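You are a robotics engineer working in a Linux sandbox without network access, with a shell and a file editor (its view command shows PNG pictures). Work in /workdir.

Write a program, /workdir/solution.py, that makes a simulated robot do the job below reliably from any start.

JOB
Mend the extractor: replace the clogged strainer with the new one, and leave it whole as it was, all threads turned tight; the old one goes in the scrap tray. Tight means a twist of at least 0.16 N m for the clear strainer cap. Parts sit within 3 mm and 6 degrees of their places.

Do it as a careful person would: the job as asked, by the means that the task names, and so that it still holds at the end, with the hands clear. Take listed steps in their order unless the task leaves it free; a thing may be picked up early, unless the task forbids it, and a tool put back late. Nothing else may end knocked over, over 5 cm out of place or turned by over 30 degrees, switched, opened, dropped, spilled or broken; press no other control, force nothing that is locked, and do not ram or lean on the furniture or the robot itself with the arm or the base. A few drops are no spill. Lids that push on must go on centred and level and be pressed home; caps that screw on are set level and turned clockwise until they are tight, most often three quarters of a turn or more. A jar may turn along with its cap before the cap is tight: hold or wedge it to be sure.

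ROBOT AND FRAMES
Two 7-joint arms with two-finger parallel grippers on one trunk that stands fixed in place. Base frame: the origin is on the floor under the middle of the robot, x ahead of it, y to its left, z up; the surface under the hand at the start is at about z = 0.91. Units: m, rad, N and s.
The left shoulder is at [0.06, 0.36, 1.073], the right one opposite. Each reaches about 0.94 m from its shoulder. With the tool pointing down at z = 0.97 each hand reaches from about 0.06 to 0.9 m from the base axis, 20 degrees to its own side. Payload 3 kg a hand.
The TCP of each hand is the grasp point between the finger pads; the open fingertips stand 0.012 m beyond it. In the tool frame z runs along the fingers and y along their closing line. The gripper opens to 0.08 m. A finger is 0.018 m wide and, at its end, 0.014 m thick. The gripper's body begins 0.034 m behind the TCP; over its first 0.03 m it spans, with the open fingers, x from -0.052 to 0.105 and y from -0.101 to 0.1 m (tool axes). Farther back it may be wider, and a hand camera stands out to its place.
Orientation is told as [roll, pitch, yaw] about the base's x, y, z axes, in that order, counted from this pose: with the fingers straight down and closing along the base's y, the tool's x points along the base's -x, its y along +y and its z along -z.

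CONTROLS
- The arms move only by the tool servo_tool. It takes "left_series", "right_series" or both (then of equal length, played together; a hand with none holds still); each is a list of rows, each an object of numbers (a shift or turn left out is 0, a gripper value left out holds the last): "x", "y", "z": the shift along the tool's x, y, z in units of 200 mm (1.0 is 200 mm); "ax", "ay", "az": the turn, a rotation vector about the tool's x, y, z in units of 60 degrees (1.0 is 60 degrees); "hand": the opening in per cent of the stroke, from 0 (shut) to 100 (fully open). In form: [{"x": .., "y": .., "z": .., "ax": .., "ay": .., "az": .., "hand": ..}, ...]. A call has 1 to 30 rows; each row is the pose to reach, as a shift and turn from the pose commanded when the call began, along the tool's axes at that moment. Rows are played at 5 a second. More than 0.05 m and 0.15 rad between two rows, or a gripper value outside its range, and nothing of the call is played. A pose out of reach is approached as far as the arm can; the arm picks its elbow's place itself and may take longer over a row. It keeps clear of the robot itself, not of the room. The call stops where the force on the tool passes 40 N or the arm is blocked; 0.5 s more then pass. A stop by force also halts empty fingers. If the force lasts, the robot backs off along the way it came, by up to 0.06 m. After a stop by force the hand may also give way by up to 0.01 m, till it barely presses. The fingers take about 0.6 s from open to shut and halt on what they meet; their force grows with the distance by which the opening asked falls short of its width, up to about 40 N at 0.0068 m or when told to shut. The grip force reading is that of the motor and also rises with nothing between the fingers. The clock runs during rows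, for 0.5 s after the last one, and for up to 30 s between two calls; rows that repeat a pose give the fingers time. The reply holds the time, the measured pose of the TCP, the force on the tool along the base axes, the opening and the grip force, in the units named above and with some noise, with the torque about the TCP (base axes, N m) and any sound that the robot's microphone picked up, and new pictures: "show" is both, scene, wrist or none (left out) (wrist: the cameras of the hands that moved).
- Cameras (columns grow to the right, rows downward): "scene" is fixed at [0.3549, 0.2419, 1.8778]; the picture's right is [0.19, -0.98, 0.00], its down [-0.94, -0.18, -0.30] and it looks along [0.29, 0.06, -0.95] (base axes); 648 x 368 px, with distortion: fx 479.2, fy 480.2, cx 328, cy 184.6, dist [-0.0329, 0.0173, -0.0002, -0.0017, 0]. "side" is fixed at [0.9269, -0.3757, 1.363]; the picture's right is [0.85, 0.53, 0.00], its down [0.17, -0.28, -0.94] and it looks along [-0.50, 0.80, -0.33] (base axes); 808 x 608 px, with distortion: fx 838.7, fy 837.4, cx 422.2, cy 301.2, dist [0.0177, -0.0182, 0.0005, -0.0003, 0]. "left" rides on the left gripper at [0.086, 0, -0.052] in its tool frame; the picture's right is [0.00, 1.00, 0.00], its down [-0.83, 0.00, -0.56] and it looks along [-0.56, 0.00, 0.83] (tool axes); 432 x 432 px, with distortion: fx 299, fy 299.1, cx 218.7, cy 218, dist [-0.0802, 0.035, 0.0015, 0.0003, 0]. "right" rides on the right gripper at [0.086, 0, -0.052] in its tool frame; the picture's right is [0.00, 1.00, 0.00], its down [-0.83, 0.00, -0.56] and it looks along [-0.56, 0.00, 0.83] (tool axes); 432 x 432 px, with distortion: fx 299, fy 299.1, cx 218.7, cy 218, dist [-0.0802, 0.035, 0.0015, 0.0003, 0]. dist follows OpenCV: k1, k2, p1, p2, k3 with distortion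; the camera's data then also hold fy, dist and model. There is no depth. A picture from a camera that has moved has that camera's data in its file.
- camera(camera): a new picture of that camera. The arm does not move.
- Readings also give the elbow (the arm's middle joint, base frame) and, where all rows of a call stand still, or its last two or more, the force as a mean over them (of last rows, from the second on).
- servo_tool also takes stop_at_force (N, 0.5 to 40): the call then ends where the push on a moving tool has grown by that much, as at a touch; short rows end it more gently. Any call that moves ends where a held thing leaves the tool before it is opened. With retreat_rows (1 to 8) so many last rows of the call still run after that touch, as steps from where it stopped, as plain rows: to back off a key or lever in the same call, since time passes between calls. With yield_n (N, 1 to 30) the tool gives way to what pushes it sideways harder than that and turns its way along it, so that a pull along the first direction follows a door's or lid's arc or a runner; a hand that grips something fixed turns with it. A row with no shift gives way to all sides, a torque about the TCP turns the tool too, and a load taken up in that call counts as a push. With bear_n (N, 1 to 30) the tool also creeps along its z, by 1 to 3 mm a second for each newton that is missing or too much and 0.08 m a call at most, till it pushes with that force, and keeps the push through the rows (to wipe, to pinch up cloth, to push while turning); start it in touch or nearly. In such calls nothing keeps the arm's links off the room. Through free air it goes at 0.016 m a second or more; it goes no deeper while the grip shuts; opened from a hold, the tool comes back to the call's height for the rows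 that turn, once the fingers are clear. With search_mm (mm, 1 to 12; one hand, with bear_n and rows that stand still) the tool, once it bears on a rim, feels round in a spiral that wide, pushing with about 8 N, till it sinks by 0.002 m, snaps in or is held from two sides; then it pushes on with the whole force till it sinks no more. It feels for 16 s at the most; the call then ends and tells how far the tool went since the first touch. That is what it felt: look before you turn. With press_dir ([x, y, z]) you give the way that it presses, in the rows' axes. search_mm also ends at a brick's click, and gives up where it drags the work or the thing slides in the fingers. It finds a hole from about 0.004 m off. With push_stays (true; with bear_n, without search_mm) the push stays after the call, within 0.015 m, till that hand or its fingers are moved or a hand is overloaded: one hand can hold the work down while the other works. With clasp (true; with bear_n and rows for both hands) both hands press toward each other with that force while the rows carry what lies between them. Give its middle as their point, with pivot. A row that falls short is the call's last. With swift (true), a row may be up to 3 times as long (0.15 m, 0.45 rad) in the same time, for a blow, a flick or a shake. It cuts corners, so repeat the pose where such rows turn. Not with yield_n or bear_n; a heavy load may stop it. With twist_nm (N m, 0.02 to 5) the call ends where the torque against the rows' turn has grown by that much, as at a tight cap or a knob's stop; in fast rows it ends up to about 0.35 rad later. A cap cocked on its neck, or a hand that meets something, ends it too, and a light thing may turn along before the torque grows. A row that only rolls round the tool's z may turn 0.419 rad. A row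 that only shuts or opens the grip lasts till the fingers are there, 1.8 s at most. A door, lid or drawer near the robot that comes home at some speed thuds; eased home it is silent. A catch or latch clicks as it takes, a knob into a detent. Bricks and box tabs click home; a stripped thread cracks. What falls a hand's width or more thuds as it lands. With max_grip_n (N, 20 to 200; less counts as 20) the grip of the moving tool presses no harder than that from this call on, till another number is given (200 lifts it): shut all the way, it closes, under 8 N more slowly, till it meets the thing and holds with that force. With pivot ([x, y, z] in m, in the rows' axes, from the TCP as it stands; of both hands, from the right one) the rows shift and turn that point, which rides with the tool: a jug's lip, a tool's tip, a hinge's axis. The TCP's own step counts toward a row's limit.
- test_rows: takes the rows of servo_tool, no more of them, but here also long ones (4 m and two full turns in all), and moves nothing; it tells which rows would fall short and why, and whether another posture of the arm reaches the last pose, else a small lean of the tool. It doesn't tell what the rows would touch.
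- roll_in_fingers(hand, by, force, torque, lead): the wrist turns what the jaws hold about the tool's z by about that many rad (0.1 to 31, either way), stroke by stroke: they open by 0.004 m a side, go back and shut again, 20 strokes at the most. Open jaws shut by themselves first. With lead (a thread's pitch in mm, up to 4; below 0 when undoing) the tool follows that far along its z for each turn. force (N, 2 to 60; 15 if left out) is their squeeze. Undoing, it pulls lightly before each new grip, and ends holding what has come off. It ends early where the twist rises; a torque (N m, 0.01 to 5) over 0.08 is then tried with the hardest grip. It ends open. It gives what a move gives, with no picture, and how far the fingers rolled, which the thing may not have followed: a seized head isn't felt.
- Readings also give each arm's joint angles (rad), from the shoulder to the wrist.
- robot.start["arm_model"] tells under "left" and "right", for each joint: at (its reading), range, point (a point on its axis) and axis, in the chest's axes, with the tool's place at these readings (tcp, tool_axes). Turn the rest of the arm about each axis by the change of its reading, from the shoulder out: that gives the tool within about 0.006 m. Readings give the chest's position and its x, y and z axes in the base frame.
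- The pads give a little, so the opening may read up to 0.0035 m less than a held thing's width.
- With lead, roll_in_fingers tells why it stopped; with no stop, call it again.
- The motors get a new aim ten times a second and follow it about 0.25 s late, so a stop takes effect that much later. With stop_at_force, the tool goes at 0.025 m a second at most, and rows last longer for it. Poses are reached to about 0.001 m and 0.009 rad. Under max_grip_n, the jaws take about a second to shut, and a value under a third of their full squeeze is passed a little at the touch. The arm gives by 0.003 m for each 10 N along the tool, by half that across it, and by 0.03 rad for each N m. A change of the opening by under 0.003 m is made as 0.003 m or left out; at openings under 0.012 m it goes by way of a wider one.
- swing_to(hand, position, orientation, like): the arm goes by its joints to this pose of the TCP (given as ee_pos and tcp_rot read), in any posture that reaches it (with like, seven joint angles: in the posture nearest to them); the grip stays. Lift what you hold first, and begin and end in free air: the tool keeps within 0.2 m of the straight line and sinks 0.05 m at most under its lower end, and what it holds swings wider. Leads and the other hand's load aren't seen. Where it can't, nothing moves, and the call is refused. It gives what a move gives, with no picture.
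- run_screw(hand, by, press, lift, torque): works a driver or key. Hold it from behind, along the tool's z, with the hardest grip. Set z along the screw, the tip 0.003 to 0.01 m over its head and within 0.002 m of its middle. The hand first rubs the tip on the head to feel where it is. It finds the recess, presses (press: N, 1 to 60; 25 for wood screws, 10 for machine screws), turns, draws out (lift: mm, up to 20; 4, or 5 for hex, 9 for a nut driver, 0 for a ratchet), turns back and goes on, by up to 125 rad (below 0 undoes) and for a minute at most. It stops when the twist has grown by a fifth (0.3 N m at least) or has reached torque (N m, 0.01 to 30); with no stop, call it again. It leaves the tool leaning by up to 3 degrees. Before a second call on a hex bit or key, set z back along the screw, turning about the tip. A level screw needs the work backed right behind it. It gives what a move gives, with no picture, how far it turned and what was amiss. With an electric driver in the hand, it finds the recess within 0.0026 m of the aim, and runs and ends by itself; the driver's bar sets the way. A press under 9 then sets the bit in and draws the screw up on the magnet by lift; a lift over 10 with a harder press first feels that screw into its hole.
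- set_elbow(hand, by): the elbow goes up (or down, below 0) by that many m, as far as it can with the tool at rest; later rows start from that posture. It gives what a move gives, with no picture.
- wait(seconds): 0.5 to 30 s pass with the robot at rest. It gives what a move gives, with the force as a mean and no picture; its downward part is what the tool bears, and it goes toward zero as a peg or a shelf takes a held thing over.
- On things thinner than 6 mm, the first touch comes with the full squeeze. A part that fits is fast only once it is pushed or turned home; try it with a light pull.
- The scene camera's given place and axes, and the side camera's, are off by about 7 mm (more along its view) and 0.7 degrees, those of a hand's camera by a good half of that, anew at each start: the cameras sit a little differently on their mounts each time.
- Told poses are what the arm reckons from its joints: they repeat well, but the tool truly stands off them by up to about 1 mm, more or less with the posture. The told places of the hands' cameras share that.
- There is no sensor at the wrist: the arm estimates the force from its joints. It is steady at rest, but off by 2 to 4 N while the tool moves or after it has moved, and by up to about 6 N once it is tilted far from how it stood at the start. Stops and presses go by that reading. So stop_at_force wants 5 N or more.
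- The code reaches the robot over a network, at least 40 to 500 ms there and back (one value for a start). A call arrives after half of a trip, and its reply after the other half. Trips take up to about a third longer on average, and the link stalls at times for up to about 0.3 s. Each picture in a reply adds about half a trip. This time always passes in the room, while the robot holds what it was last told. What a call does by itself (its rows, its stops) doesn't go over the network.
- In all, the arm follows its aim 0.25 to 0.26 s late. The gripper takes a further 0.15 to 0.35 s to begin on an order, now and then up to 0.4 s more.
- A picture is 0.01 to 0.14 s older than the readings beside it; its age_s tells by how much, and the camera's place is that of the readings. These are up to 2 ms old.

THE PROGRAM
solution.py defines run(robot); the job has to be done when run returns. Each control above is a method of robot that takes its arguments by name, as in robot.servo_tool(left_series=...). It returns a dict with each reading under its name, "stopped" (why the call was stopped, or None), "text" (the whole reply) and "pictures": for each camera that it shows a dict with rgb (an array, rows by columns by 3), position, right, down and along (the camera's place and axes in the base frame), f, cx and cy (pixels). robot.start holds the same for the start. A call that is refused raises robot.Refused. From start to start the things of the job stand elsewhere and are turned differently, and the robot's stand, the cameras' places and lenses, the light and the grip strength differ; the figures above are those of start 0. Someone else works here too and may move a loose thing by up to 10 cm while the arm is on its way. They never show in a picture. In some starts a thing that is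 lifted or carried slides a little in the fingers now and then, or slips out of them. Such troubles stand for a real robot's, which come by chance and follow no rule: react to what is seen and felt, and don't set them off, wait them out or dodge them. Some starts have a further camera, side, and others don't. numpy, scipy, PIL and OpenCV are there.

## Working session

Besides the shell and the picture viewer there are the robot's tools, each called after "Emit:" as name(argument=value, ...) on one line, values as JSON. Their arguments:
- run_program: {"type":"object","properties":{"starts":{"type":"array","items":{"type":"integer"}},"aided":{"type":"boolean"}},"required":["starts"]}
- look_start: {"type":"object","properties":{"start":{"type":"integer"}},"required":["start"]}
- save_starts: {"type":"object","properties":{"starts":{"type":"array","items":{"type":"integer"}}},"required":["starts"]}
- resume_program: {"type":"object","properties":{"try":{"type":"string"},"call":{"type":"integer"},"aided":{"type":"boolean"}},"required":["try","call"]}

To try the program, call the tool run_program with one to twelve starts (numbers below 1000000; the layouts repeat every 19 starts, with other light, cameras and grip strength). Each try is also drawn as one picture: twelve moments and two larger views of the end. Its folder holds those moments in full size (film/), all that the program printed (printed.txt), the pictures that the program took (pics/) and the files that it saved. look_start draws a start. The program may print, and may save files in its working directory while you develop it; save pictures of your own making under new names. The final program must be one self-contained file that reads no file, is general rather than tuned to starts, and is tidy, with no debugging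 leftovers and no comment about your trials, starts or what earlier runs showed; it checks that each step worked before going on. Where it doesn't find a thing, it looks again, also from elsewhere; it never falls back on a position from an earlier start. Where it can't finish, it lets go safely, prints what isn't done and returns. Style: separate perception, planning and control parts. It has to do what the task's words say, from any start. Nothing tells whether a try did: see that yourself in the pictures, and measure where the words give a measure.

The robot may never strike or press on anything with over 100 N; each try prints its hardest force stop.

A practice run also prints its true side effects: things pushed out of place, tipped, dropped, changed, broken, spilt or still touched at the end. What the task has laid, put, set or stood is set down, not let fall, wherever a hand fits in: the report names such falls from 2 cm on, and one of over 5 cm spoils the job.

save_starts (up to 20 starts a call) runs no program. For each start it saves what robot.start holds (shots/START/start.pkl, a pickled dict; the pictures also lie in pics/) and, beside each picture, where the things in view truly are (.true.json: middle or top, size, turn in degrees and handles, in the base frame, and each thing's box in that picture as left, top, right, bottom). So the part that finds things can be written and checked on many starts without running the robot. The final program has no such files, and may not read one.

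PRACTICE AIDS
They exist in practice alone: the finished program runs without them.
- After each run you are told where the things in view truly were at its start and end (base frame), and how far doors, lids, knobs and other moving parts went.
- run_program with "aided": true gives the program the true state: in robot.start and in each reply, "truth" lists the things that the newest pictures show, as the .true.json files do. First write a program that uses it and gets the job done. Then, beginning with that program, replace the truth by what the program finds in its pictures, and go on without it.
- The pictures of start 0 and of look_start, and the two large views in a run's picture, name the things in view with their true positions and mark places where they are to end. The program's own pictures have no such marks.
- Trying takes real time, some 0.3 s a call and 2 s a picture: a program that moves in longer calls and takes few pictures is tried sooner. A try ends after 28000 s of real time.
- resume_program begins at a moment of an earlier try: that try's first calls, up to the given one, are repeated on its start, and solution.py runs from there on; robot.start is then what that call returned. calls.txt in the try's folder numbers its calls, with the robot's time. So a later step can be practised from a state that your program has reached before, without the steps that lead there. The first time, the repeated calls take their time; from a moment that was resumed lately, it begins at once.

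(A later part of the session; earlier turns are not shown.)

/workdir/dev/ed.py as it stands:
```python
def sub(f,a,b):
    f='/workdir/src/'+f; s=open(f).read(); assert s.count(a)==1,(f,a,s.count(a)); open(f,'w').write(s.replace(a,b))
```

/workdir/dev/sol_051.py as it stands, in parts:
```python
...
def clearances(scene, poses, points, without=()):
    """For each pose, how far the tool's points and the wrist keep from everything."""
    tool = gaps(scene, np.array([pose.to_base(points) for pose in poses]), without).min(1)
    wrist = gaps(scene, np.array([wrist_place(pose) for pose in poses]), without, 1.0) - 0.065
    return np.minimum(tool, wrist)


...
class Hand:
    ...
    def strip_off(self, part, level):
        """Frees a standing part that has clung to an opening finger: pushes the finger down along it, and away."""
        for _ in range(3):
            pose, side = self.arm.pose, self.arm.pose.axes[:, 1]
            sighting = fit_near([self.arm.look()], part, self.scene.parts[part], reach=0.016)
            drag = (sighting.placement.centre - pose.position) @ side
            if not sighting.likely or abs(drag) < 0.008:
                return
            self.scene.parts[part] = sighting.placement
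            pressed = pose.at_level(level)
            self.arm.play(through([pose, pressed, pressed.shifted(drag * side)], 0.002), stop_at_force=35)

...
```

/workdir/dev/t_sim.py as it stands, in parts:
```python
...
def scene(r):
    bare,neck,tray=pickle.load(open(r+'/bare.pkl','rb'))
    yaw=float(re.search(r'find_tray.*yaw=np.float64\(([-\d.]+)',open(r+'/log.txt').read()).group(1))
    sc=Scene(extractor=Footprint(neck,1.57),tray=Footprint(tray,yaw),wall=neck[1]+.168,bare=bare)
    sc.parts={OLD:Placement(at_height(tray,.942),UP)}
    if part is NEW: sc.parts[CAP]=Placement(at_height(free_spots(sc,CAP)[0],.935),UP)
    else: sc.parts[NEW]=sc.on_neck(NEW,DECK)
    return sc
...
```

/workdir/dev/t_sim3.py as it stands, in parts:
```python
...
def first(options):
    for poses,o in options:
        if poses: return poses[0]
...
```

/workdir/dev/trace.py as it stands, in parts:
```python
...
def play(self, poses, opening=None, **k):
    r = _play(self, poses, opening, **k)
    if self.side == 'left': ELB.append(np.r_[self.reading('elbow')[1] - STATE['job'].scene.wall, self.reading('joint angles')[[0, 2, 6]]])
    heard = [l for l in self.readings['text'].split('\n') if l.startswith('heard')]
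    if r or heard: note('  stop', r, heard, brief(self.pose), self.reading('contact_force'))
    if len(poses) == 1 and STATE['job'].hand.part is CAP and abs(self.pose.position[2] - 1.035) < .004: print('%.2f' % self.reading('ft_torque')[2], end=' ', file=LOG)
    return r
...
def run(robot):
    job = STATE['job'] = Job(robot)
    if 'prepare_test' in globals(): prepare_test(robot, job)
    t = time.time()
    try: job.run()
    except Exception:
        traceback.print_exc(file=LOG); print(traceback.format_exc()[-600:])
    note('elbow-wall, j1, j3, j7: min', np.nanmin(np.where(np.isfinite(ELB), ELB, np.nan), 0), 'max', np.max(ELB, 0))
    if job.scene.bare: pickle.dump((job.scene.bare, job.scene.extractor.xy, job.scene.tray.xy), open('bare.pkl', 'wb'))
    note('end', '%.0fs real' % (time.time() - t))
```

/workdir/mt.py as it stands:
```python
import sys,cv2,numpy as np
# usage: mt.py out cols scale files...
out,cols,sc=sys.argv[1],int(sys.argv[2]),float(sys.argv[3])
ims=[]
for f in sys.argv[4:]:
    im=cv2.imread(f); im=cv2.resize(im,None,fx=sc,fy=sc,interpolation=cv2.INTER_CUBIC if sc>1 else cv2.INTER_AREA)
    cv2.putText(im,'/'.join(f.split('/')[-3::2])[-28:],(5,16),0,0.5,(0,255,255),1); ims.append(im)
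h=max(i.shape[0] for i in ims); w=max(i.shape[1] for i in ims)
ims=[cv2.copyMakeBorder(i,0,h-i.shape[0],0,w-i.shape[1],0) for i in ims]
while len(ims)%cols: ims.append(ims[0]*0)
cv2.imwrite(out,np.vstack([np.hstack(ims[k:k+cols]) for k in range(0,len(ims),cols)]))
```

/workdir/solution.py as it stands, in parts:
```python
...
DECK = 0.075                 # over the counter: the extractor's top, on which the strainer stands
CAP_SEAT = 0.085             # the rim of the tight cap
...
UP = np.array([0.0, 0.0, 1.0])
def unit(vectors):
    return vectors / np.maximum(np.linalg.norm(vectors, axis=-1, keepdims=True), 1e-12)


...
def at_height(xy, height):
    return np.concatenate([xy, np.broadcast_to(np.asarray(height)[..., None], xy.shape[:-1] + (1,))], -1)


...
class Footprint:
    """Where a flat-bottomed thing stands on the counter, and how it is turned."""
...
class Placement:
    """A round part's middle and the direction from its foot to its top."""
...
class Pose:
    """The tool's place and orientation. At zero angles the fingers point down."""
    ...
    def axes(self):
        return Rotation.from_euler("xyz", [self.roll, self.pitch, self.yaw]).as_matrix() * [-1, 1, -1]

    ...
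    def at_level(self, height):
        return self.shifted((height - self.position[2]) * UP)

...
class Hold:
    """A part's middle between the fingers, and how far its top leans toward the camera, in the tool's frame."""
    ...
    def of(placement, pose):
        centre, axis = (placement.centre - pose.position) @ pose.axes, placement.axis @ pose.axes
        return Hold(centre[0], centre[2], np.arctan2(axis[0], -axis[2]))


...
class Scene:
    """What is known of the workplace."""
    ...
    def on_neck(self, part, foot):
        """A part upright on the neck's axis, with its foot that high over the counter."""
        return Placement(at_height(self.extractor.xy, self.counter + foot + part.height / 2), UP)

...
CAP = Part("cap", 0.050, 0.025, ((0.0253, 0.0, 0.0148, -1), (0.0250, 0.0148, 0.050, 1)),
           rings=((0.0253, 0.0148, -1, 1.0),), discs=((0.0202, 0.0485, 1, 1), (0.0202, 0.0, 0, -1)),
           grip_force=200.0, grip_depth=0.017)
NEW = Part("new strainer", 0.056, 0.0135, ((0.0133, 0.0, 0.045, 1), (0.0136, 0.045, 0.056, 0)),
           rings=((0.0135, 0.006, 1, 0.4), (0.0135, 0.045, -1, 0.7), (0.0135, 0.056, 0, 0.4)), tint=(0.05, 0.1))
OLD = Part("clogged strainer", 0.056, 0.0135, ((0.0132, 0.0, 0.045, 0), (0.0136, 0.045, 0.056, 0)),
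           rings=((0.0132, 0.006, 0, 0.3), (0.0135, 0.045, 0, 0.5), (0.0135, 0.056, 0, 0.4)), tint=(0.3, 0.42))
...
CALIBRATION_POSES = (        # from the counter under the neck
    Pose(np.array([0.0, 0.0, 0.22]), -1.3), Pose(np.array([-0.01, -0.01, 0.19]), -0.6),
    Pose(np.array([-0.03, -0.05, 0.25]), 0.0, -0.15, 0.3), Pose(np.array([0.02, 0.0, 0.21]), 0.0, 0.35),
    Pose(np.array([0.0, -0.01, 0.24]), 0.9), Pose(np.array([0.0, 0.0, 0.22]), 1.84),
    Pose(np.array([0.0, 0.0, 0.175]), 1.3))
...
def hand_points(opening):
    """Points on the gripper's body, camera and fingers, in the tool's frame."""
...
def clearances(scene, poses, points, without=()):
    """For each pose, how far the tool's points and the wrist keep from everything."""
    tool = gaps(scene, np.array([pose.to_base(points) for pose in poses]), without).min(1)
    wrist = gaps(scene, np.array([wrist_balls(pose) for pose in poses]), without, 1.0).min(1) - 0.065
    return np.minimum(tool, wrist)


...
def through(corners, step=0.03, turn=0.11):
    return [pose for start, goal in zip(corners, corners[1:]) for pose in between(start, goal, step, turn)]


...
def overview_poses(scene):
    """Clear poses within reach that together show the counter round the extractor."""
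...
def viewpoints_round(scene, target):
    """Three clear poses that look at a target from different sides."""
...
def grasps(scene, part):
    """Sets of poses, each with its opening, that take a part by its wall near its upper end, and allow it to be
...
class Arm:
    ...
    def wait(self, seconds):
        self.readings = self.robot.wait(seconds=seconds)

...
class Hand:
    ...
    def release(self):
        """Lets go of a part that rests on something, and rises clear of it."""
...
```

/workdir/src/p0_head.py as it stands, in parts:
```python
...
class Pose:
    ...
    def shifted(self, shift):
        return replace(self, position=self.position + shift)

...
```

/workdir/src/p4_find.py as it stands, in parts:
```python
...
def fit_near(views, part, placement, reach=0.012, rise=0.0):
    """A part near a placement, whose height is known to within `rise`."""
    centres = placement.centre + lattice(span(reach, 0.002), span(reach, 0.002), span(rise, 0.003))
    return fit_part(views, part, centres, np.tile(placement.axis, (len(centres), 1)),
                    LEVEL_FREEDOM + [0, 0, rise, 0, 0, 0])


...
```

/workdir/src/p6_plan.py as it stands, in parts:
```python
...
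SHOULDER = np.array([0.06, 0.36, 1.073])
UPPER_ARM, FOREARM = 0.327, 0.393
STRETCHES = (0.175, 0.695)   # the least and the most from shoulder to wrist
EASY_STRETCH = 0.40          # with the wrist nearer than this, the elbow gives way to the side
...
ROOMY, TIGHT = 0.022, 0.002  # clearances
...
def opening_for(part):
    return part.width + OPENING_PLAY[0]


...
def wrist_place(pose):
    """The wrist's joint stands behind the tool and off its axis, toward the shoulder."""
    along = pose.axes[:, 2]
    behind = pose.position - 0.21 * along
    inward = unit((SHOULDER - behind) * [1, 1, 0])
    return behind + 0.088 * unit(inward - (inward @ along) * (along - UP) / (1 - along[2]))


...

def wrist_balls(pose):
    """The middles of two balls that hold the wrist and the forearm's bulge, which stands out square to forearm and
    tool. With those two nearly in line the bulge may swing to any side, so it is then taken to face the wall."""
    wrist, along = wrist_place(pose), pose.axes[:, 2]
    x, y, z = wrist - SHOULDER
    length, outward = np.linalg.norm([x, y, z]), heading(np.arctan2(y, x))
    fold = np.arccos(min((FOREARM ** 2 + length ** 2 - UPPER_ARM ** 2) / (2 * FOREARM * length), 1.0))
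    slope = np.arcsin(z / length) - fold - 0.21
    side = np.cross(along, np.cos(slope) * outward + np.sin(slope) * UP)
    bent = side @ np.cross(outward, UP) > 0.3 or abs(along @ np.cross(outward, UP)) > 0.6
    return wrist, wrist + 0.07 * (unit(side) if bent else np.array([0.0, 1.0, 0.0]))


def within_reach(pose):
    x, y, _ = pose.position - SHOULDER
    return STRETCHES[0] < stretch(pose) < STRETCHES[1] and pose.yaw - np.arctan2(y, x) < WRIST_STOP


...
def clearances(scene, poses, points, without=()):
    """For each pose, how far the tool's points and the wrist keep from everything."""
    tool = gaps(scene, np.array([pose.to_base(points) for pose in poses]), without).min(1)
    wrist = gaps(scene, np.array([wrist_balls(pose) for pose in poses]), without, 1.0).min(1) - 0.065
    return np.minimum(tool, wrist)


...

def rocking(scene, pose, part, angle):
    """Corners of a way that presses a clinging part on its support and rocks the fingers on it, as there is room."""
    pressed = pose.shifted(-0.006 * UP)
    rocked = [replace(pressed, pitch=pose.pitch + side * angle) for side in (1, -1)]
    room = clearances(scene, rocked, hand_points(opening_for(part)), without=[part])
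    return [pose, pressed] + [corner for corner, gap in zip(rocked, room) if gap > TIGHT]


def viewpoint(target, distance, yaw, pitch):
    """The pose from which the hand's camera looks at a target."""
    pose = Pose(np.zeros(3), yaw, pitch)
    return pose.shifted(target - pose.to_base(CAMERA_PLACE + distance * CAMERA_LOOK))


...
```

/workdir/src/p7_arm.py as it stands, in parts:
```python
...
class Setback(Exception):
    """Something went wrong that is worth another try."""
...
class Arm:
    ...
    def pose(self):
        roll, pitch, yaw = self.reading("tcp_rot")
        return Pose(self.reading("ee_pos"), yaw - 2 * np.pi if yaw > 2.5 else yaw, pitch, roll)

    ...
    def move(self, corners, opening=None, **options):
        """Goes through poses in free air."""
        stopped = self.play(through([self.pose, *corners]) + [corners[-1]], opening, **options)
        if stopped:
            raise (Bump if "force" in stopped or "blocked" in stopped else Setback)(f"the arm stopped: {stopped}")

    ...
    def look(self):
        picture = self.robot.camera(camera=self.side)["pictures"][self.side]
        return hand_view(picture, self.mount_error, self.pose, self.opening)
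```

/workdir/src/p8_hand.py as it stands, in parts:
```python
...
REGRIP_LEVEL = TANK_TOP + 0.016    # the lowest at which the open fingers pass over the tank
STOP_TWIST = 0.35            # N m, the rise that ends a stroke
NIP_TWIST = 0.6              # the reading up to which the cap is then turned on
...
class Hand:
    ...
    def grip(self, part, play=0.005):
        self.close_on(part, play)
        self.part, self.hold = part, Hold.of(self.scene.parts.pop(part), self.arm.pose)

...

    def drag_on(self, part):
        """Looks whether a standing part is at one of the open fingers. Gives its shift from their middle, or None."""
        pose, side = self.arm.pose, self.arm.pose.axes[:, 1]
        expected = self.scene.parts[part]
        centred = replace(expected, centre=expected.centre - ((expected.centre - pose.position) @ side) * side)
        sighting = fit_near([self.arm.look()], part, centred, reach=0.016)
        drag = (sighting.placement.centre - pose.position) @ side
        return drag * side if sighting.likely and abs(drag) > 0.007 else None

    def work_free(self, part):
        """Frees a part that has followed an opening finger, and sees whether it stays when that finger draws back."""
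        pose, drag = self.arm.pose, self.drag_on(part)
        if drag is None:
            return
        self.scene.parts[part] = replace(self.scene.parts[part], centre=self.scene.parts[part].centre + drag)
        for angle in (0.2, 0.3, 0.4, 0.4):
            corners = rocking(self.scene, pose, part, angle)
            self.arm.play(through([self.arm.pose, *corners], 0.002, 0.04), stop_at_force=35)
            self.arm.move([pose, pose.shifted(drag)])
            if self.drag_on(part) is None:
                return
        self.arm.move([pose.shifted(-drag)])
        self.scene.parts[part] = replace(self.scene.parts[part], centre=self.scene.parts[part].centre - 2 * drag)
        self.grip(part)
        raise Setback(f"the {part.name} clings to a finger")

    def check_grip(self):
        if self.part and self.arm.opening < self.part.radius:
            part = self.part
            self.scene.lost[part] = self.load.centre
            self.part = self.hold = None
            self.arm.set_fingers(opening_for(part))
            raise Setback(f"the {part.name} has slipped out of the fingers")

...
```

```bash
cd /workdir; python3 - <<'E'
import sys; sys.path.insert(0,'dev')
from ed import sub
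sub('p8_hand.py','''        expected = self.scene.parts[part]
        centred = replace(expected, centre=expected.centre - ((expected.centre - pose.position) @ side) * side)
        sighting = fit_near([self.arm.look()], part, centred, reach=0.016)
''','''        sighting = fit_near([self.arm.look()], part, self.scene.parts[part], reach=0.016)
''')
sub('p8_hand.py','''        self.arm.move([pose.shifted(-drag)])
        self.scene.parts[part] = replace(self.scene.parts[part], centre=self.scene.parts[part].centre - 2 * drag)
''','')
E
python3 build.py; cat dev/t_sim.py; nproc; cat build.py
```

```text
1838 lines; longest 119
import pickle, sys, time, glob, re
sys.path.insert(0,'/workdir')
from solution import *
np.set_printoptions(precision=3, suppress=True, linewidth=200)
part={'new':NEW,'cap':CAP}[sys.argv[1]]; rng=np.random.default_rng(int(sys.argv[2])); N=int(sys.argv[3])
runs=sorted(glob.glob('/workdir/runs/028_*')+glob.glob('/workdir/runs/035_*')+glob.glob('/workdir/runs/041_*'))
def scene(r):
    bare,neck,tray=pickle.load(open(r+'/bare.pkl','rb'))
    yaw=float(re.search(r'find_tray.*yaw=np.float64\(([-\d.]+)',open(r+'/log.txt').read()).group(1))
    sc=Scene(extractor=Footprint(neck,1.57),tray=Footprint(tray,yaw),wall=neck[1]+.168,bare=bare)
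    sc.parts={OLD:Placement(at_height(tray,.942),UP)}
    if part is NEW: sc.parts[CAP]=Placement(at_height(free_spots(sc,CAP)[0],.935),UP)
    else: sc.parts[NEW]=sc.on_neck(NEW,DECK)
    return sc
def first(options):
    for poses,o in options:
        if poses: return poses[0]
def sim(sc):
    story=''
    for _ in range(7):
        pl=sc.parts[part]; g=first(grasps(sc,part))
        if not g:
            g=first(makeshift_grasps(sc,part)) if abs(pl.axis[2])<.25 else None
            goals=clear_poses(sc,part,g) if g else []
            if not goals and part is NEW and np.linalg.norm(sc.parts[CAP].centre-pl.centre)<.14:
                g=first(grasps(sc,CAP))
                if not g: return story+'cX'
                h=Hold.of(sc.parts.pop(CAP),g); sd=set_down_poses(sc,CAP,h,[xy for xy in free_spots(sc,CAP) if np.linalg.norm(xy-pl.centre[:2])>.15])
                if not sd: return story+'cR'
                sc.parts[CAP]=settled(sc,CAP,h.placement(sd[0])); story+='c'; continue
            if not goals: return story+'X'
            sc.parts[part]=Placement(pl.centre+goals[0].position-g.position,heading(pl.azimuth+goals[0].yaw-g.yaw)); story+='m'; continue
        h=Hold.of(sc.parts.pop(part),g); sc.taken.append(pl.axis)
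        if abs(h.lean)<.15: return story+'.'
        sd=set_down_poses(sc,part,h,free_spots(sc,part))
        if not sd: return story+'R'
        sc.parts[part]=settled(sc,part,h.placement(sd[0])); z=sc.parts[part].axis[2]
        story+='u' if z>.7 else 'd' if z<-.7 else 'l'
    return story+'LOOP'
if __name__=='__main__':
  for i in range(N):
    r=runs[rng.integers(len(runs))]; sc=scene(r); xy,room=sc.bare
    while True:
        k=rng.integers(len(xy))
        if np.linalg.norm(xy[k]-sc.extractor.xy)>.22 or room[k]<.02 or sc.in_tray(xy[k]): continue
        kind=rng.random(); axis=heading(np.array(rng.uniform(-3.14,3.14))) if kind<(.9 if part is NEW else .6) else -UP
        pl=Placement(at_height(xy[k],.91+part.rest_height(np.arccos(axis[2]))),axis)
        pts=pl.centre+np.array([-.5,0,.5])[:,None]*(part.height-part.radius)*axis*[1,1,0]
        if gaps(sc,pts,vertical=100).min()>part.radius: break
    sc.parts[part]=pl; t=time.time(); s=sim(sc)
    print(s,r[-3:],sc.extractor.xy,pl.centre[:2],'az %.0f tilt %.0f'%(np.degrees(pl.azimuth),np.degrees(pl.tilt)),'%.0fs'%(time.time()-t),flush=True)
2
import glob,sys
s='\n\n'.join(open(f).read().strip('\n')+'\n' for f in sorted(glob.glob('/workdir/src/p*.py')))
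for extra in sys.argv[1:]: s+='\n\n'+open(extra).read()
open('/workdir/solution.py','w').write(s); compile(s,'solution.py','exec'); print(len(s.split('\n')),'lines; longest',max(map(len,s.split('\n'))))
```

```bash
cd /workdir; mkdir -p /tmp/old /tmp/new; cp dev/sol_051.py /tmp/old/solution.py; cp solution.py /tmp/new/solution.py
for v in old new; do sed "s#sys.path.insert(0,'/workdir')#sys.path.insert(0,'/tmp/$v')#" dev/t_sim.py > /tmp/$v/t_sim.py; (cd /tmp/$v; export OMP_NUM_THREADS=1; timeout 560 sh -c "python3 t_sim.py cap 1 40 > cap.txt & python3 t_sim.py new 2 30 > new.txt; wait") & done; wait
for p in cap new; do echo $p; paste <(cut -d' ' -f1 /tmp/old/$p.txt) /tmp/new/$p.txt | awk '{if($1!=$2) print}' ; wc -l /tmp/old/$p.txt /tmp/new/$p.txt | head -2;  for v in old new; do cut -d' ' -f1 /tmp/$v/$p.txt | sort | uniq -c | tr '\n' ' '; echo; done; done
```

```text
cap
muu.	
mu.	
  14 /tmp/old/cap.txt
  12 /tmp/new/cap.txt
      6 lu.       5 mu.       1 muu.       2 u. 
      6 lu.       4 mu.       2 u. 
new
u.	
  16 /tmp/old/new.txt
  15 /tmp/new/new.txt
      1 X       2 cX       4 lu.       1 mlu.       6 mu.       2 u. 
      1 X       2 cX       4 lu.       1 mlu.       6 mu.       1 u. 
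```

```bash
cd /workdir; cat > dev/t_538.py <<'E'
import sys; sys.path.insert(0, sys.argv[1])
from solution import *
np.set_printoptions(precision=3, suppress=True, linewidth=200)
n=np.array([.68,.442]); sc=Scene(.91,n[1]+.168,Footprint(n,np.pi/2),Footprint(np.array([.67,.286]),np.radians(-141)))
sc.parts={OLD:sc.on_neck(OLD,DECK),NEW:Placement(np.array([.568,.268,.938]),UP),CAP:Placement(np.array([.582,.47,.935]),-UP)}
for poses,o in grasps(sc,CAP): print(o,[(round(float(p.yaw),1),round(float(p.pitch),1)) for p in poses[:12]])
print(len(overview_poses(sc)), [(round(float(p.yaw),1),round(float(p.pitch),2)) for p in viewpoints_round(sc,sc.parts[CAP].centre)])
for x in (.63,.68,.73,.78):
  for y in (.392,.442):
    n=np.array([x,y]); sc=Scene(.91,y+.168,Footprint(n,np.pi/2),Footprint(n+[0,-.16],0.)); sc.parts={OLD:sc.on_neck(OLD,DECK),CAP:sc.on_neck(CAP,CAP_SEAT)}
    g=next(grasps(sc,CAP))[0]
    print(n,len(overview_poses(sc)),[(round(float(p.yaw),1),round(float(p.pitch),2)) for p in g[:3]+viewpoints_round(sc,sc.parts[CAP].centre)], clearances(sc,[p.shifted(at_height(n,.91)) for p in CALIBRATION_POSES],hand_points(.08)).min().round(3))
E
python3 dev/t_538.py /tmp/old; python3 dev/t_538.py /tmp/new
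cat > dev/x_stress2.py <<'E'
def prepare_test(robot, job):
    def stress():
        arm, hand, sc = job.arm, job.hand, job.scene; rng = np.random.default_rng(2)
        def cap():
            t = [x for x in arm.readings['truth'] if 'cap' in x.get('name', '')]
            return np.array(t[0]['centre']), t[0]['tilt']
        arm.wait(.5); home = cap()[0]; yaw0 = arm.pose.yaw; n = 0
        for i in range(400):
            c, tilt = cap()
            if tilt > 10: print('tipped'); break
            goal = Pose(at_height(c[:2], .96 - rng.uniform(.0085, .0095)), yaw0 + rng.uniform(-.4, .4), rng.normal() * .015)
            if arm.pose.position[2] > .97: arm.move([goal.at_level(arm.pose.position[2])])
            arm.play(through([arm.pose, goal]) + [goal] * 2, .074)
            arm.play([arm.pose] * 6, 0.0, max_grip_n=200)
            back = Pose(at_height(home[:2], arm.pose.position[2]), arm.pose.yaw, arm.pose.pitch)
            arm.play([arm.pose.shifted(.003 * UP)] + through([arm.pose.shifted(.003 * UP), back.shifted(.003 * UP), back]) + [back])
            arm.play([arm.pose] * 3, .074)
            if abs(((cap()[0] - arm.pose.position) @ arm.pose.axes)[1]) > .007:
                arm.play([arm.pose] * 6, 0.0); c = cap()[0]
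                sc.parts.pop(CAP, None); hand.part, hand.hold = CAP, Hold.of(Placement(c, UP), arm.pose)
                looks = []; d = hand.drag_on
                hand.drag_on = lambda p: looks.append(d(p)) or looks[-1]
                try: hand.release(); r = 'ok'
                except Setback as e: r = str(e)
                del hand.drag_on
                print(i, r, ['-' if x is None else '%.0f' % (1000 * x @ arm.pose.axes[:, 1]) for x in looks], cap()[0] - c, cap()[1]); n += 1
                if r != 'ok' or cap()[0][2] > .937 or n >= 8: break
        raise SystemExit
    job.discard_old_strainer = stress
E
sed -i 's/    except Exception:/    except SystemExit: pass\n    except Exception:/' dev/trace.py; python3 build.py dev/trace.py dev/x_stress2.py
```

```text
0.07400000000000001 [(-3.4, 1.1), (0.1, -0.5), (-0.1, -0.6), (0.2, -0.3), (-3.1, 0.7), (-3.2, 0.9), (0.3, -0.6), (-0.2, -0.4), (-2.9, 0.6), (0.4, -0.4), (-3.0, 1.0), (-3.4, 0.6)]
0.060000000000000005 [(-3.4, 1.1), (0.1, -0.5), (-0.1, -0.6), (0.2, -0.3), (-3.1, 0.7), (0.3, -0.6), (-3.2, 0.9), (0.4, -0.4), (-2.9, 0.6), (-0.2, -0.4), (-3.4, 0.7), (-2.9, 0.9)]
6 [(-1.8, 0.2), (0.3, 0.0), (1.5, -0.25)]
[0.63  0.392] 6 [(1.5, 0.0), (-1.5, 0.0), (1.2, 0.0), (-1.5, 0.0), (0.3, 0.0), (1.5, -0.25)] 0.057
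[0.63  0.442] 6 [(1.5, 0.0), (-1.5, 0.0), (1.2, 0.0), (-1.5, 0.0), (0.3, 0.0), (1.5, -0.25)] 0.057
[0.68  0.392] 6 [(1.5, 0.0), (-1.5, 0.0), (1.2, 0.0), (-1.5, 0.0), (0.3, 0.0), (1.5, -0.25)] 0.057
[0.68  0.442] 6 [(1.5, 0.0), (-1.5, 0.0), (1.2, 0.0), (-1.5, 0.0), (0.3, 0.0), (1.5, -0.25)] 0.057
[0.73  0.392] 5 [(1.5, 0.0), (-1.5, 0.0), (1.2, 0.0), (-1.5, 0.0), (0.3, 0.0), (1.5, -0.25)] 0.057
[0.73  0.442] 6 [(1.5, 0.0), (-1.5, 0.0), (1.2, 0.0), (-1.5, 0.0), (0.3, 0.0), (1.5, -0.25)] 0.057
[0.78  0.392] 3 [(1.5, 0.0), (-1.5, 0.0), (1.2, 0.0), (-1.5, 0.0), (0.3, 0.0), (1.5, -0.25)] 0.057
[0.78  0.442] 4 [(1.5, 0.0), (-1.5, 0.0), (1.2, 0.0), (-1.5, 0.0), (0.3, 0.0), (1.5, -0.25)] 0.057
0.07400000000000001 [(-3.4, 1.1), (0.1, -0.5), (-3.1, 0.8), (-0.1, -0.4), (-3.3, 0.9), (-2.9, 0.7), (0.4, -0.5), (0.1, -0.2), (-0.3, -0.5), (-3.0, 1.0), (-2.8, 0.9), (-3.4, 0.5)]
0.060000000000000005 [(-3.4, 1.1), (0.1, -0.5), (-3.1, 0.8), (-0.1, -0.4), (0.4, -0.5), (-2.9, 0.7), (-3.3, 0.9), (-2.8, 0.9), (0.1, -0.2), (-0.3, -0.5), (-2.7, 0.6), (-3.0, 1.0)]
6 [(-1.8, 0.2), (0.3, 0.0), (1.5, -0.25)]
[0.63  0.392] 6 [(1.6, 0.0), (-1.6, 0.0), (1.3, 0.0), (-1.5, 0.0), (0.3, 0.0), (1.5, -0.25)] 0.057
[0.63  0.442] 6 [(1.6, 0.0), (-1.6, 0.0), (1.3, 0.0), (-1.5, 0.0), (0.3, 0.0), (1.5, -0.25)] 0.057
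[0.68  0.392] 6 [(1.6, 0.0), (-1.6, 0.0), (1.3, 0.0), (-1.5, 0.0), (0.3, 0.0), (1.5, -0.25)] 0.057
[0.68  0.442] 6 [(1.6, 0.0), (-1.6, 0.0), (1.3, 0.0), (-1.5, 0.0), (0.3, 0.0), (1.5, -0.25)] 0.057
[0.73  0.392] 5 [(1.5, 0.0), (-1.6, 0.0), (-1.3, 0.0), (-1.5, 0.0), (0.3, 0.0), (1.5, -0.25)] 0.057
[0.73  0.442] 6 [(1.6, 0.0), (-1.6, 0.0), (1.3, 0.0), (-1.5, 0.0), (0.3, 0.0), (1.5, -0.25)] 0.057
[0.78  0.392] 3 [(1.5, 0.0), (-1.6, 0.0), (-1.3, 0.0), (-1.5, 0.0), (0.3, 0.0), (1.5, -0.25)] 0.057
[0.78  0.442] 4 [(1.6, 0.0), (-1.6, 0.0), (1.3, 0.0), (-1.5, 0.0), (0.3, 0.0), (1.5, -0.25)] 0.057
1931 lines; longest 235
```

```bash
cd /workdir; python3 - <<'E'
import sys; sys.path.insert(0,'dev')
from ed import sub
s=open('src/p6_plan.py').read()
a=s.index('def wrist_balls('); b=s.index('def within_reach(')
sub('p6_plan.py',s[a:b],'''def wrist_sweep(pose):
    """The y up to which the forearm's end may swing: with the tool pointing outward, the wrist can turn over."""
    along = pose.axes[:, 2]
    behind = pose.position - WRIST_LENGTH * along
    outward = along @ unit((behind - SHOULDER) * [1, 1, 0])
    return behind[1] + 0.18 * np.hypot(along[0], along[2]) if outward > 0.3 else -np.inf


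''')
sub('p6_plan.py',"UPPER_ARM, FOREARM = 0.327, 0.393\n","WRIST_LENGTH = 0.21          # from the TCP back to the wrist\n")
sub('p6_plan.py',"    behind = pose.position - 0.21 * along\n","    behind = pose.position - WRIST_LENGTH * along\n")
sub('p6_plan.py',"np.array([wrist_balls(pose) for pose in poses]), without, 1.0).min(1) - 0.065\n    return np.minimum(tool, wrist)",
 "np.array([wrist_place(pose) for pose in poses]), without, 1.0) - 0.065\n    return np.min([tool, wrist, [scene.wall - wrist_sweep(pose) for pose in poses]], axis=0)")
E
python3 build.py; cp solution.py /tmp/new/solution.py; python3 dev/t_538.py /tmp/new; python3 build.py dev/trace.py dev/x_stress2.py
(cd /tmp/new; export OMP_NUM_THREADS=1; timeout 400 sh -c "python3 t_sim.py cap 1 14 > cap.txt & python3 t_sim.py new 2 16 > new.txt; wait")
for p in cap new; do echo $p; paste <(cut -d' ' -f1 /tmp/old/$p.txt) /tmp/new/$p.txt | awk '{if($1!=$2) print}' ; wc -l /tmp/new/$p.txt; done
```

```text
1833 lines; longest 119
0.07400000000000001 [(0.1, -0.3), (-2.8, 0.7), (0.4, -0.6), (-2.8, 1.0)]
0.060000000000000005 [(0.1, -0.3), (-2.8, 0.7), (-2.8, 1.0), (0.5, -0.5), (-2.6, 0.6), (-2.6, 0.9)]
6 [(-1.8, 0.2), (0.3, 0.0), (1.5, -0.25)]
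[0.63  0.392] 6 [(1.6, 0.0), (-1.6, 0.0), (1.3, 0.0), (-1.5, 0.0), (0.3, 0.0), (1.5, -0.25)] 0.057
[0.63  0.442] 6 [(1.6, 0.0), (-1.6, 0.0), (1.3, 0.0), (-1.5, 0.0), (0.3, 0.0), (1.5, -0.25)] 0.057
[0.68  0.392] 6 [(1.6, 0.0), (-1.6, 0.0), (1.3, 0.0), (-1.5, 0.0), (0.3, 0.0), (1.5, -0.25)] 0.057
[0.68  0.442] 6 [(1.6, 0.0), (-1.6, 0.0), (1.3, 0.0), (-1.5, 0.0), (0.3, 0.0), (1.5, -0.25)] 0.057
[0.73  0.392] 5 [(1.5, 0.0), (-1.6, 0.0), (-1.3, 0.0), (-1.5, 0.0), (0.3, 0.0), (1.5, -0.25)] 0.057
[0.73  0.442] 6 [(1.6, 0.0), (-1.6, 0.0), (1.3, 0.0), (-1.5, 0.0), (0.3, 0.0), (1.5, -0.25)] 0.057
[0.78  0.392] 3 [(1.5, 0.0), (-1.6, 0.0), (-1.3, 0.0), (-1.5, 0.0), (0.3, 0.0), (1.5, -0.25)] 0.057
[0.78  0.442] 4 [(1.6, 0.0), (-1.6, 0.0), (1.3, 0.0), (-1.5, 0.0), (0.3, 0.0), (1.5, -0.25)] 0.057
1926 lines; longest 235
cap
14 /tmp/new/cap.txt
new
16 /tmp/new/new.txt
```

Emit:
run_program(starts=[538,313], aided=true)

```text
start 538: the program ran to its end; ended at 533 s after 272 calls; force stops 0; side effects: ex cap is still touched; picture: runs/059_start538/film.png
truly, at the start (base frame, m): strainer middle [0.568, 0.268, 0.938], turned 11.0 degrees; clear strainer cap middle [0.68, 0.442, 1.02], turned -90.0 degrees; clogged strainer middle [0.68, 0.442, 1.013], turned -90.0 degrees; scrap top [0.67, 0.286, 0.914], turned -141.0 degrees; scrap tray middle [0.67, 0.286, 0.922], turned -141.0 degrees; dirty beaker middle [0.83, -0.04, 0.946], turned -30.0 degrees
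truly, at the end (base frame, m): strainer middle [0.568, 0.268, 0.938], turned 11.0 degrees; clear strainer cap middle [0.57, 0.351, 0.935], turned -87.0 degrees; clogged strainer middle [0.679, 0.442, 1.013], turned -90.0 degrees; scrap top [0.67, 0.286, 0.914], turned -141.0 degrees; scrap tray middle [0.67, 0.286, 0.922], turned -141.0 degrees; extractor middle [0.68, 0.485, 0.964], turned -90.0 degrees; top wide drawer middle [0.722, 0.275, 0.752], slid to 0.0 (shut 0.0, open 0.42); kitchen scale tare button middle [0.964, 0.415, 0.929], slid to -0.0 (shut 0.0, open 0.002); middle wide drawer middle [0.712, 0.275, 0.537], slid to 0.0 (shut 0.0, open 0.42)
truly, parts that move: kitchen scale tare button slides from 0 (shut) to 2 (open) mm: -0 at the start, -0 to -0 on the way, -0 at the end; top wide drawer slides from 0 (shut) to 420 (open) mm: 0 at the start, 0 to 0 on the way, 0 at the end; middle wide drawer slides from 0 (shut) to 420 (open) mm: 0 at the start, 0 to 0 on the way, 0 at the end
21 ok ['-11', '-'] [ 0.018 -0.009 -0.001] 0
35 the cap clings to a finger ['-11', '11', '11', '9', '11'] [ 0.006 -0.011 -0.001] 0

start 313: the program ran to its end; ended at 2915 s after 1702 calls; force stops 0; side effects: none; picture: runs/059_start313/film.png
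truly, at the start (base frame, m): strainer middle [0.563, 0.304, 0.938], turned -124.0 degrees; clear strainer cap middle [0.68, 0.442, 1.02], turned -90.0 degrees; clogged strainer middle [0.68, 0.442, 1.013], turned -90.0 degrees; scrap top [0.661, 0.31, 0.914], turned -105.0 degrees; dirty beaker middle [0.83, -0.04, 0.946], turned -30.0 degrees; scrap tray middle [0.661, 0.31, 0.922], turned -105.0 degrees
truly, at the end (base frame, m): strainer middle [0.563, 0.304, 0.938], turned -124.0 degrees; clear strainer cap middle [0.548, 0.452, 0.935], turned -117.0 degrees; clogged strainer middle [0.679, 0.442, 1.013], turned -90.0 degrees; scrap top [0.661, 0.31, 0.914], turned -105.0 degrees; extractor middle [0.68, 0.485, 0.964], turned -90.0 degrees; scrap tray middle [0.661, 0.31, 0.922], turned -105.0 degrees; top wide drawer middle [0.722, 0.275, 0.752], slid to 0.0 (shut 0.0, open 0.42); kitchen scale tare button middle [0.964, 0.415, 0.929], slid to -0.0 (shut 0.0, open 0.002)
truly, parts that move: kitchen scale tare button slides from 0 (shut) to 2 (open) mm: -0 at the start, -0 to -0 on the way, -0 at the end; top wide drawer slides from 0 (shut) to 420 (open) mm: 0 at the start, 0 to 0 on the way, 0 at the end
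```

```bash
cd /workdir; tail -14 runs/059_start538/log.txt | cut -c1-220; python3 mt.py v/a538.png 5 0.6 $(ls runs/059_start538/pics/*left.png | tail -5); for s in 538 313; do grep -E "fit_near|fit_held|grip|lower|lift" runs/059_start$s/log.txt | head -17 | cut -c1-175; done
```

```text
 205.6 release  -> None | P([0.5644 0.3627 0.9994] y0.80 p-0.01) w 0.0735 F [0.2 1.2 0.2] Tz -0.09  (3s)
 205.6 fit_near cap -> S(0.87 [0.564  0.3612 0.9351] tilt 0 az 152)  (0s)
 378.9 fit_near cap -> S(0.69 [0.5747 0.3558 0.9361] tilt 0 az -30)  (0s)
 385.6 fit_near cap -> S(0.27 [0.5837 0.3616 0.9359] tilt 0 az -29)  (0s)
 387.4 release  -> None | P([0.573  0.3581 1.0042] y1.07 p-0.02) w 0.0737 F [-0.1  0.  -0.3] Tz -0.01  (11s)
 496.9 fit_near cap -> S(0.82 [0.5703 0.3517 0.9366] tilt 3 az -55)  (0s)
 503.6 fit_near cap -> S(0.83 [0.5622 0.3596 0.9352] tilt 0 az -60)  (0s)
 513.8 fit_near cap -> S(0.84 [0.5625 0.3594 0.9354] tilt 0 az -60)  (0s)
 520.9 fit_near cap -> S(0.82 [0.5623 0.3593 0.935 ] tilt 0 az -58)  (0s)
 528.1 fit_near cap -> S(0.82 [0.5623 0.3594 0.9351] tilt 0 az -57)  (0s)
 532.5 grip cap -> None | P([0.5734 0.3537 0.9465] y0.57 p0.04) w 0.0496 F [ 1.1  1.2 -0.5] Tz -0.04 hold 0.0030 0.0107 0.045 foot 0.0007 (3s)
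 532.5 release SETBACK the cap clings to a finger
 532.5 elbow-wall, j1, j3, j7: min [-0.2696 -0.204  -0.243  -1.429 ] max [-0.2225  0.227   0.08    1.686 ]
 532.5 end 416s real
  32.0 fit_near flange with cap -> S(0.87 [0.6796 0.4415 1.0151] tilt 0 az -105)  (1s)
  49.9 fit_near cap -> S(0.71 [0.6795 0.4414 1.0204] tilt 0 az -167)  (0s)
  52.3 fit_near cap -> S(0.71 [0.6797 0.441  1.0207] tilt 0 az -126)  (0s)
  61.7 fit_near cap -> S(0.62 [0.6797 0.4397 1.0207] tilt 0 az -3)  (0s)
  65.4 grip cap -> None | P([0.68   0.4409 1.0289] y1.51 p-0.00) w 0.0491 F [ 0.5  0.6 -0.9] Tz -0.02 hold -0.0001 0.0082 -0.002 foot 0.0855 (4s)
  81.8 regrip_cap  -> None | P([0.6807 0.4406 1.0347] y-1.20 p-0.00) w 0.0491 F [3.7 1.2 0. ] Tz 0.03 hold 0.0000 0.0135 0.000 foot 0.0859 (10s)
 104.0 regrip_cap  -> None | P([0.6803 0.4404 1.0342] y-1.20 p0.01) w 0.0489 F [3.  0.  0.2] Tz 0.05 hold 0.0000 0.0115 0.000 foot 0.0875 (10s)
 125.9 regrip_cap  -> None | P([0.6804 0.4408 1.0348] y-1.20 p0.00) w 0.0491 F [ 0.   0.9 -0.2] Tz -0.05 hold 0.0000 0.0096 0.000 foot 0.0899 (10s)
 148.0 regrip_cap  -> None | P([0.6801 0.4411 1.0346] y-1.20 p0.01) w 0.0491 F [0.  0.8 0. ] Tz -0.01 hold 0.0000 0.0080 0.000 foot 0.0914 (10s)
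 170.8 regrip_cap  -> None | P([0.6804 0.4408 1.0362] y-1.20 p0.00) w 0.0491 F [-0.1  1.1 -0.6] Tz 0.02 hold 0.0000 0.0080 0.000 foot 0.0930 (10s)
 181.6 lift  -> None | P([0.6802 0.442  1.0747] y1.50 p0.00) w 0.0493 F [ 0.4  1.7 -0.4] Tz -0.01 hold 0.0000 0.0080 0.000 foot 0.1315 (4s)
 194.1 fit_held cap -> S(0.65 [0.5632 0.3599 0.9675] tilt 0 az 125)  (1s)
 202.1 lower  -> 0.0003 | P([0.5648 0.363  0.9444] y0.80 p-0.01) w 0.0493 F [-1.   1.3  0.6] Tz -0.04 hold 0.0021 0.0089 -0.004 foot 0.0003 (19s)
 203.8 fit_near cap -> S(0.81 [0.5642 0.3611 0.9351] tilt 0 az 180)  (0s)
 205.6 fit_near cap -> S(0.87 [0.564  0.3612 0.9351] tilt 0 az 152)  (0s)
 378.9 fit_near cap -> S(0.69 [0.5747 0.3558 0.9361] tilt 0 az -30)  (0s)
 385.6 fit_near cap -> S(0.27 [0.5837 0.3616 0.9359] tilt 0 az -29)  (0s)
  29.6 fit_near flange with cap -> S(0.87 [0.6796 0.4424 1.0156] tilt 0 az -178)  (1s)
  46.1 fit_near cap -> S(0.71 [0.6796 0.442  1.0212] tilt 0 az -158)  (0s)
  48.2 fit_near cap -> S(0.71 [0.6794 0.4418 1.0216] tilt 0 az -158)  (0s)
  56.5 fit_near cap -> S(0.73 [0.6792 0.4411 1.0214] tilt 0 az -160)  (0s)
  59.6 grip cap -> None | P([0.68   0.4418 1.0289] y1.50 p0.01) w 0.0494 F [ 1.4  0.3 -1.1] Tz 0.19 hold 0.0000 0.0073 0.005 foot 0.0858 (3s)
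  74.3 regrip_cap  -> None | P([0.68   0.4421 1.0348] y-1.20 p0.00) w 0.0494 F [ 0.2  0.7 -1.6] Tz 0.12 hold 0.0000 0.0132 0.000 foot 0.0857 (9s)
  94.8 regrip_cap  -> None | P([0.6801 0.4422 1.0347] y-1.20 p0.00) w 0.0494 F [ 2.3  0.3 -0.3] Tz 0.18 hold 0.0000 0.0117 0.000 foot 0.0872 (9s)
 115.2 regrip_cap  -> None | P([0.6801 0.4413 1.0351] y-1.20 p-0.00) w 0.0494 F [-1.   1.8 -2.2] Tz 0.08 hold 0.0000 0.0099 0.000 foot 0.0894 (8s)
 136.4 regrip_cap  -> None | P([0.6802 0.4416 1.0346] y-1.20 p-0.00) w 0.0494 F [1.5 0.1 0.3] Tz 0.10 hold 0.0000 0.0080 0.000 foot 0.0907 (10s)
 157.3 regrip_cap  -> None | P([0.6799 0.4416 1.0365] y-1.20 p-0.01) w 0.0494 F [ 1.3  1.  -0.5] Tz 0.10 hold 0.0000 0.0080 0.000 foot 0.0927 (9s)
 167.5 lift  -> None | P([0.6798 0.442  1.0745] y1.50 p-0.01) w 0.0494 F [-0.2  1.5 -1.1] Tz 0.11 hold 0.0000 0.0080 0.000 foot 0.1307 (4s)
 179.3 fit_held cap -> S(0.70 [0.5456 0.4542 0.9702] tilt 0 az 4)  (1s)
 186.9 lower  -> -0.0001 | P([0.5496 0.4542 0.944 ] y0.00 p-0.01) w 0.0494 F [1.7 0.  0.7] Tz 0.04 hold 0.0016 0.0082 -0.003 foot -0.0001 (21s)
 188.5 fit_near cap -> S(0.81 [0.5476 0.4537 0.9358] tilt 0 az 143)  (0s)
 190.0 fit_near cap -> S(0.86 [0.5478 0.4538 0.9355] tilt 0 az -156)  (0s)
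```

View /workdir/v/a538.png

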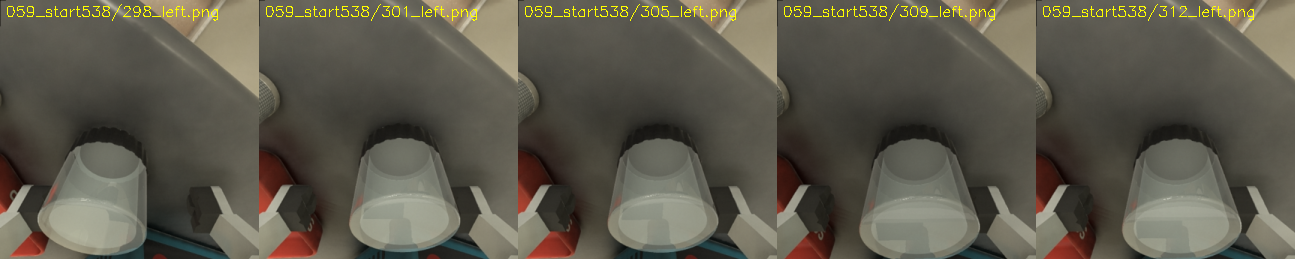

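```bash
cd /workdir; python3 - <<'E'
import sys; sys.path.insert(0,'dev')
from ed import sub
s=open('src/p6_plan.py').read()
a=s.index('def rocking('); b=s.index('def viewpoint(')
sub('p6_plan.py',s[a:b],'''def rockings(scene, pose, part):
    """Clear ways that press a clinging part on its support and rock the finger on it, the gentlest first."""
    pressed = pose.shifted(-0.006 * UP)
    rocked = [replace(pressed, pitch=pose.pitch + angle) for angle in (0.2, -0.2, 0.3, -0.3, 0.4, -0.4)]
    room = clearances(scene, rocked, hand_points(opening_for(part)), without=[part])
    return [through([pose, pressed, end, pose], 0.002, 0.04) for end, gap in zip(rocked, room) if gap > TIGHT]


''')
s=open('src/p8_hand.py').read()
a=s.index('    def drag_on('); b=s.index('    def check_grip(')
sub('p8_hand.py',s[a:b],'''    def drag_on(self, part):
        """Looks how far a standing part is from the middle of the open fingers, along their closing line."""
        sighting, pose = fit_near([self.arm.look()], part, self.scene.parts[part], reach=0.016), self.arm.pose
        return (sighting.placement.centre - pose.position) @ pose.axes[:, 1] if sighting.likely else 0.0

    def work_free(self, part):
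        """Frees a part that has followed an opening finger, and sees whether it stays when that finger draws back."""
        pose, drag = self.arm.pose, self.drag_on(part)
        if abs(drag) < CLINGING:
            return
        placement, shift = self.scene.parts[part], drag * pose.axes[:, 1]
        self.scene.parts[part] = replace(placement, centre=placement.centre + shift)
        for way in rockings(self.scene, pose, part):
            self.arm.move([pose])
            self.arm.play(way, stop_at_force=35)
            self.arm.move([pose, pose.shifted(shift)])
            if np.sign(drag) * self.drag_on(part) < CLINGING:
                return
        self.grip(part)
        raise Setback(f"the {part.name} clings to a finger")

''')
sub('p8_hand.py',"STOP_TWIST =","CLINGING = 0.007             # a part that is so far off the open fingers' middle has followed one of them\nSTOP_TWIST =")
s=open('dev/x_stress2.py').read()
s=s.replace("rng.uniform(.0085, .0095)","(depth := (rng.uniform(.0078, .0102) if best is None else best + rng.normal() * .0002))").replace("; n = 0","; n = 0; best = None")
s=s.replace("['-' if x is None else '%.0f' % (1000 * x @ arm.pose.axes[:, 1]) for x in looks]","'%.4f' % depth, ['%.0f' % (1000 * x) for x in looks]").replace("; n += 1","; n += 1; best = depth").replace("range(400)","range(260)")
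open('dev/x_stress2.py','w').write(s)
E
python3 build.py dev/trace.py dev/x_stress2.py
```

```text
1926 lines; longest 235
```

Emit:
run_program(starts=[538,531], aided=true)

```text
start 538: the program ran to its end; ended at 2121 s after 1147 calls; force stops 0; side effects: none; picture: runs/060_start538/film.png
truly, at the start (base frame, m): strainer middle [0.568, 0.268, 0.938], turned 11.0 degrees; clear strainer cap middle [0.68, 0.442, 1.02], turned -90.0 degrees; clogged strainer middle [0.68, 0.442, 1.013], turned -90.0 degrees; scrap top [0.67, 0.286, 0.914], turned -141.0 degrees; scrap tray middle [0.67, 0.286, 0.922], turned -141.0 degrees; dirty beaker middle [0.83, -0.04, 0.946], turned -30.0 degrees
truly, at the end (base frame, m): strainer middle [0.568, 0.268, 0.938], turned 11.0 degrees; clear strainer cap middle [0.551, 0.365, 0.935], turned -113.0 degrees; clogged strainer middle [0.679, 0.442, 1.013], turned -90.0 degrees; scrap top [0.67, 0.286, 0.914], turned -141.0 degrees; scrap tray middle [0.67, 0.286, 0.922], turned -141.0 degrees; extractor middle [0.68, 0.485, 0.964], turned -90.0 degrees; top wide drawer middle [0.722, 0.275, 0.752], slid to 0.0 (shut 0.0, open 0.42); kitchen scale tare button middle [0.964, 0.415, 0.929], slid to -0.0 (shut 0.0, open 0.002)
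truly, parts that move: kitchen scale tare button slides from 0 (shut) to 2 (open) mm: -0 at the start, -0 to -0 on the way, -0 at the end; top wide drawer slides from 0 (shut) to 420 (open) mm: 0 at the start, 0 to 0 on the way, 0 at the end; middle wide drawer slides from 0 (shut) to 420 (open) mm: 0 at the start, 0 to 0 on the way, 0 at the end
92 ok 0.0089 ['-12', '-12', '-8', '-3'] [ 0.002 -0.014 -0.001] 0
97 ok 0.0087 ['11', '11', '-13'] [ 0.013  0.001 -0.001] 0
115 ok 0.0085 ['-12', '-12', '-12', '-12', '-12', '14'] [ 0.021  0.005 -0.001] 0
183 ok 0.0083 ['11', '11', '11', '11', '-4'] [ 0.002  0.008 -0.001] 0
184 ok 0.0083 ['-1'] [0. 0. 0.] 0
190 ok 0.0086 ['-12', '0'] [-0.015 -0.007  0.   ] 0
223 ok 0.0083 ['-12', '-11', '-11', '0'] [ 0.006 -0.01  -0.001] 0
230 ok 0.0084 ['11', '11', '11', '-13'] [-0.008 -0.003 -0.001] 0

start 531: the program ran to its end; ended at 397 s after 221 calls; force stops 0; side effects: ex cap is still touched; picture: runs/060_start531/film.png
truly, at the start (base frame, m): strainer middle [0.693, 0.141, 0.938], turned 97.0 degrees; clear strainer cap middle [0.73, 0.392, 1.02], turned -90.0 degrees; clogged strainer middle [0.73, 0.392, 1.013], turned -90.0 degrees; scrap top [0.699, 0.247, 0.914], turned -155.0 degrees; scrap tray middle [0.699, 0.247, 0.922], turned -155.0 degrees; dirty beaker middle [0.88, -0.09, 0.946], turned -30.0 degrees
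truly, at the end (base frame, m): strainer middle [0.693, 0.141, 0.938], turned 97.0 degrees; clear strainer cap middle [0.595, 0.362, 0.936], turned -121.0 degrees; clogged strainer middle [0.73, 0.392, 1.013], turned -90.0 degrees; scrap top [0.699, 0.247, 0.914], turned -155.0 degrees; extractor middle [0.73, 0.435, 0.964], turned -90.0 degrees; scrap tray middle [0.699, 0.247, 0.922], turned -155.0 degrees; top wide drawer middle [0.772, 0.225, 0.752], slid to 0.0 (shut 0.0, open 0.42); kitchen scale tare button middle [1.014, 0.365, 0.929], slid to -0.0 (shut 0.0, open 0.002)
truly, parts that move: kitchen scale tare button slides from 0 (shut) to 2 (open) mm: -0 at the start, -0 to -0 on the way, -0 at the end; top wide drawer slides from 0 (shut) to 420 (open) mm: 0 at the start, 0 to 0 on the way, 0 at the end
26 the cap clings to a finger 0.0091 ['-11', '-12', '-11'] [-0.004 -0.011  0.   ] 2
```

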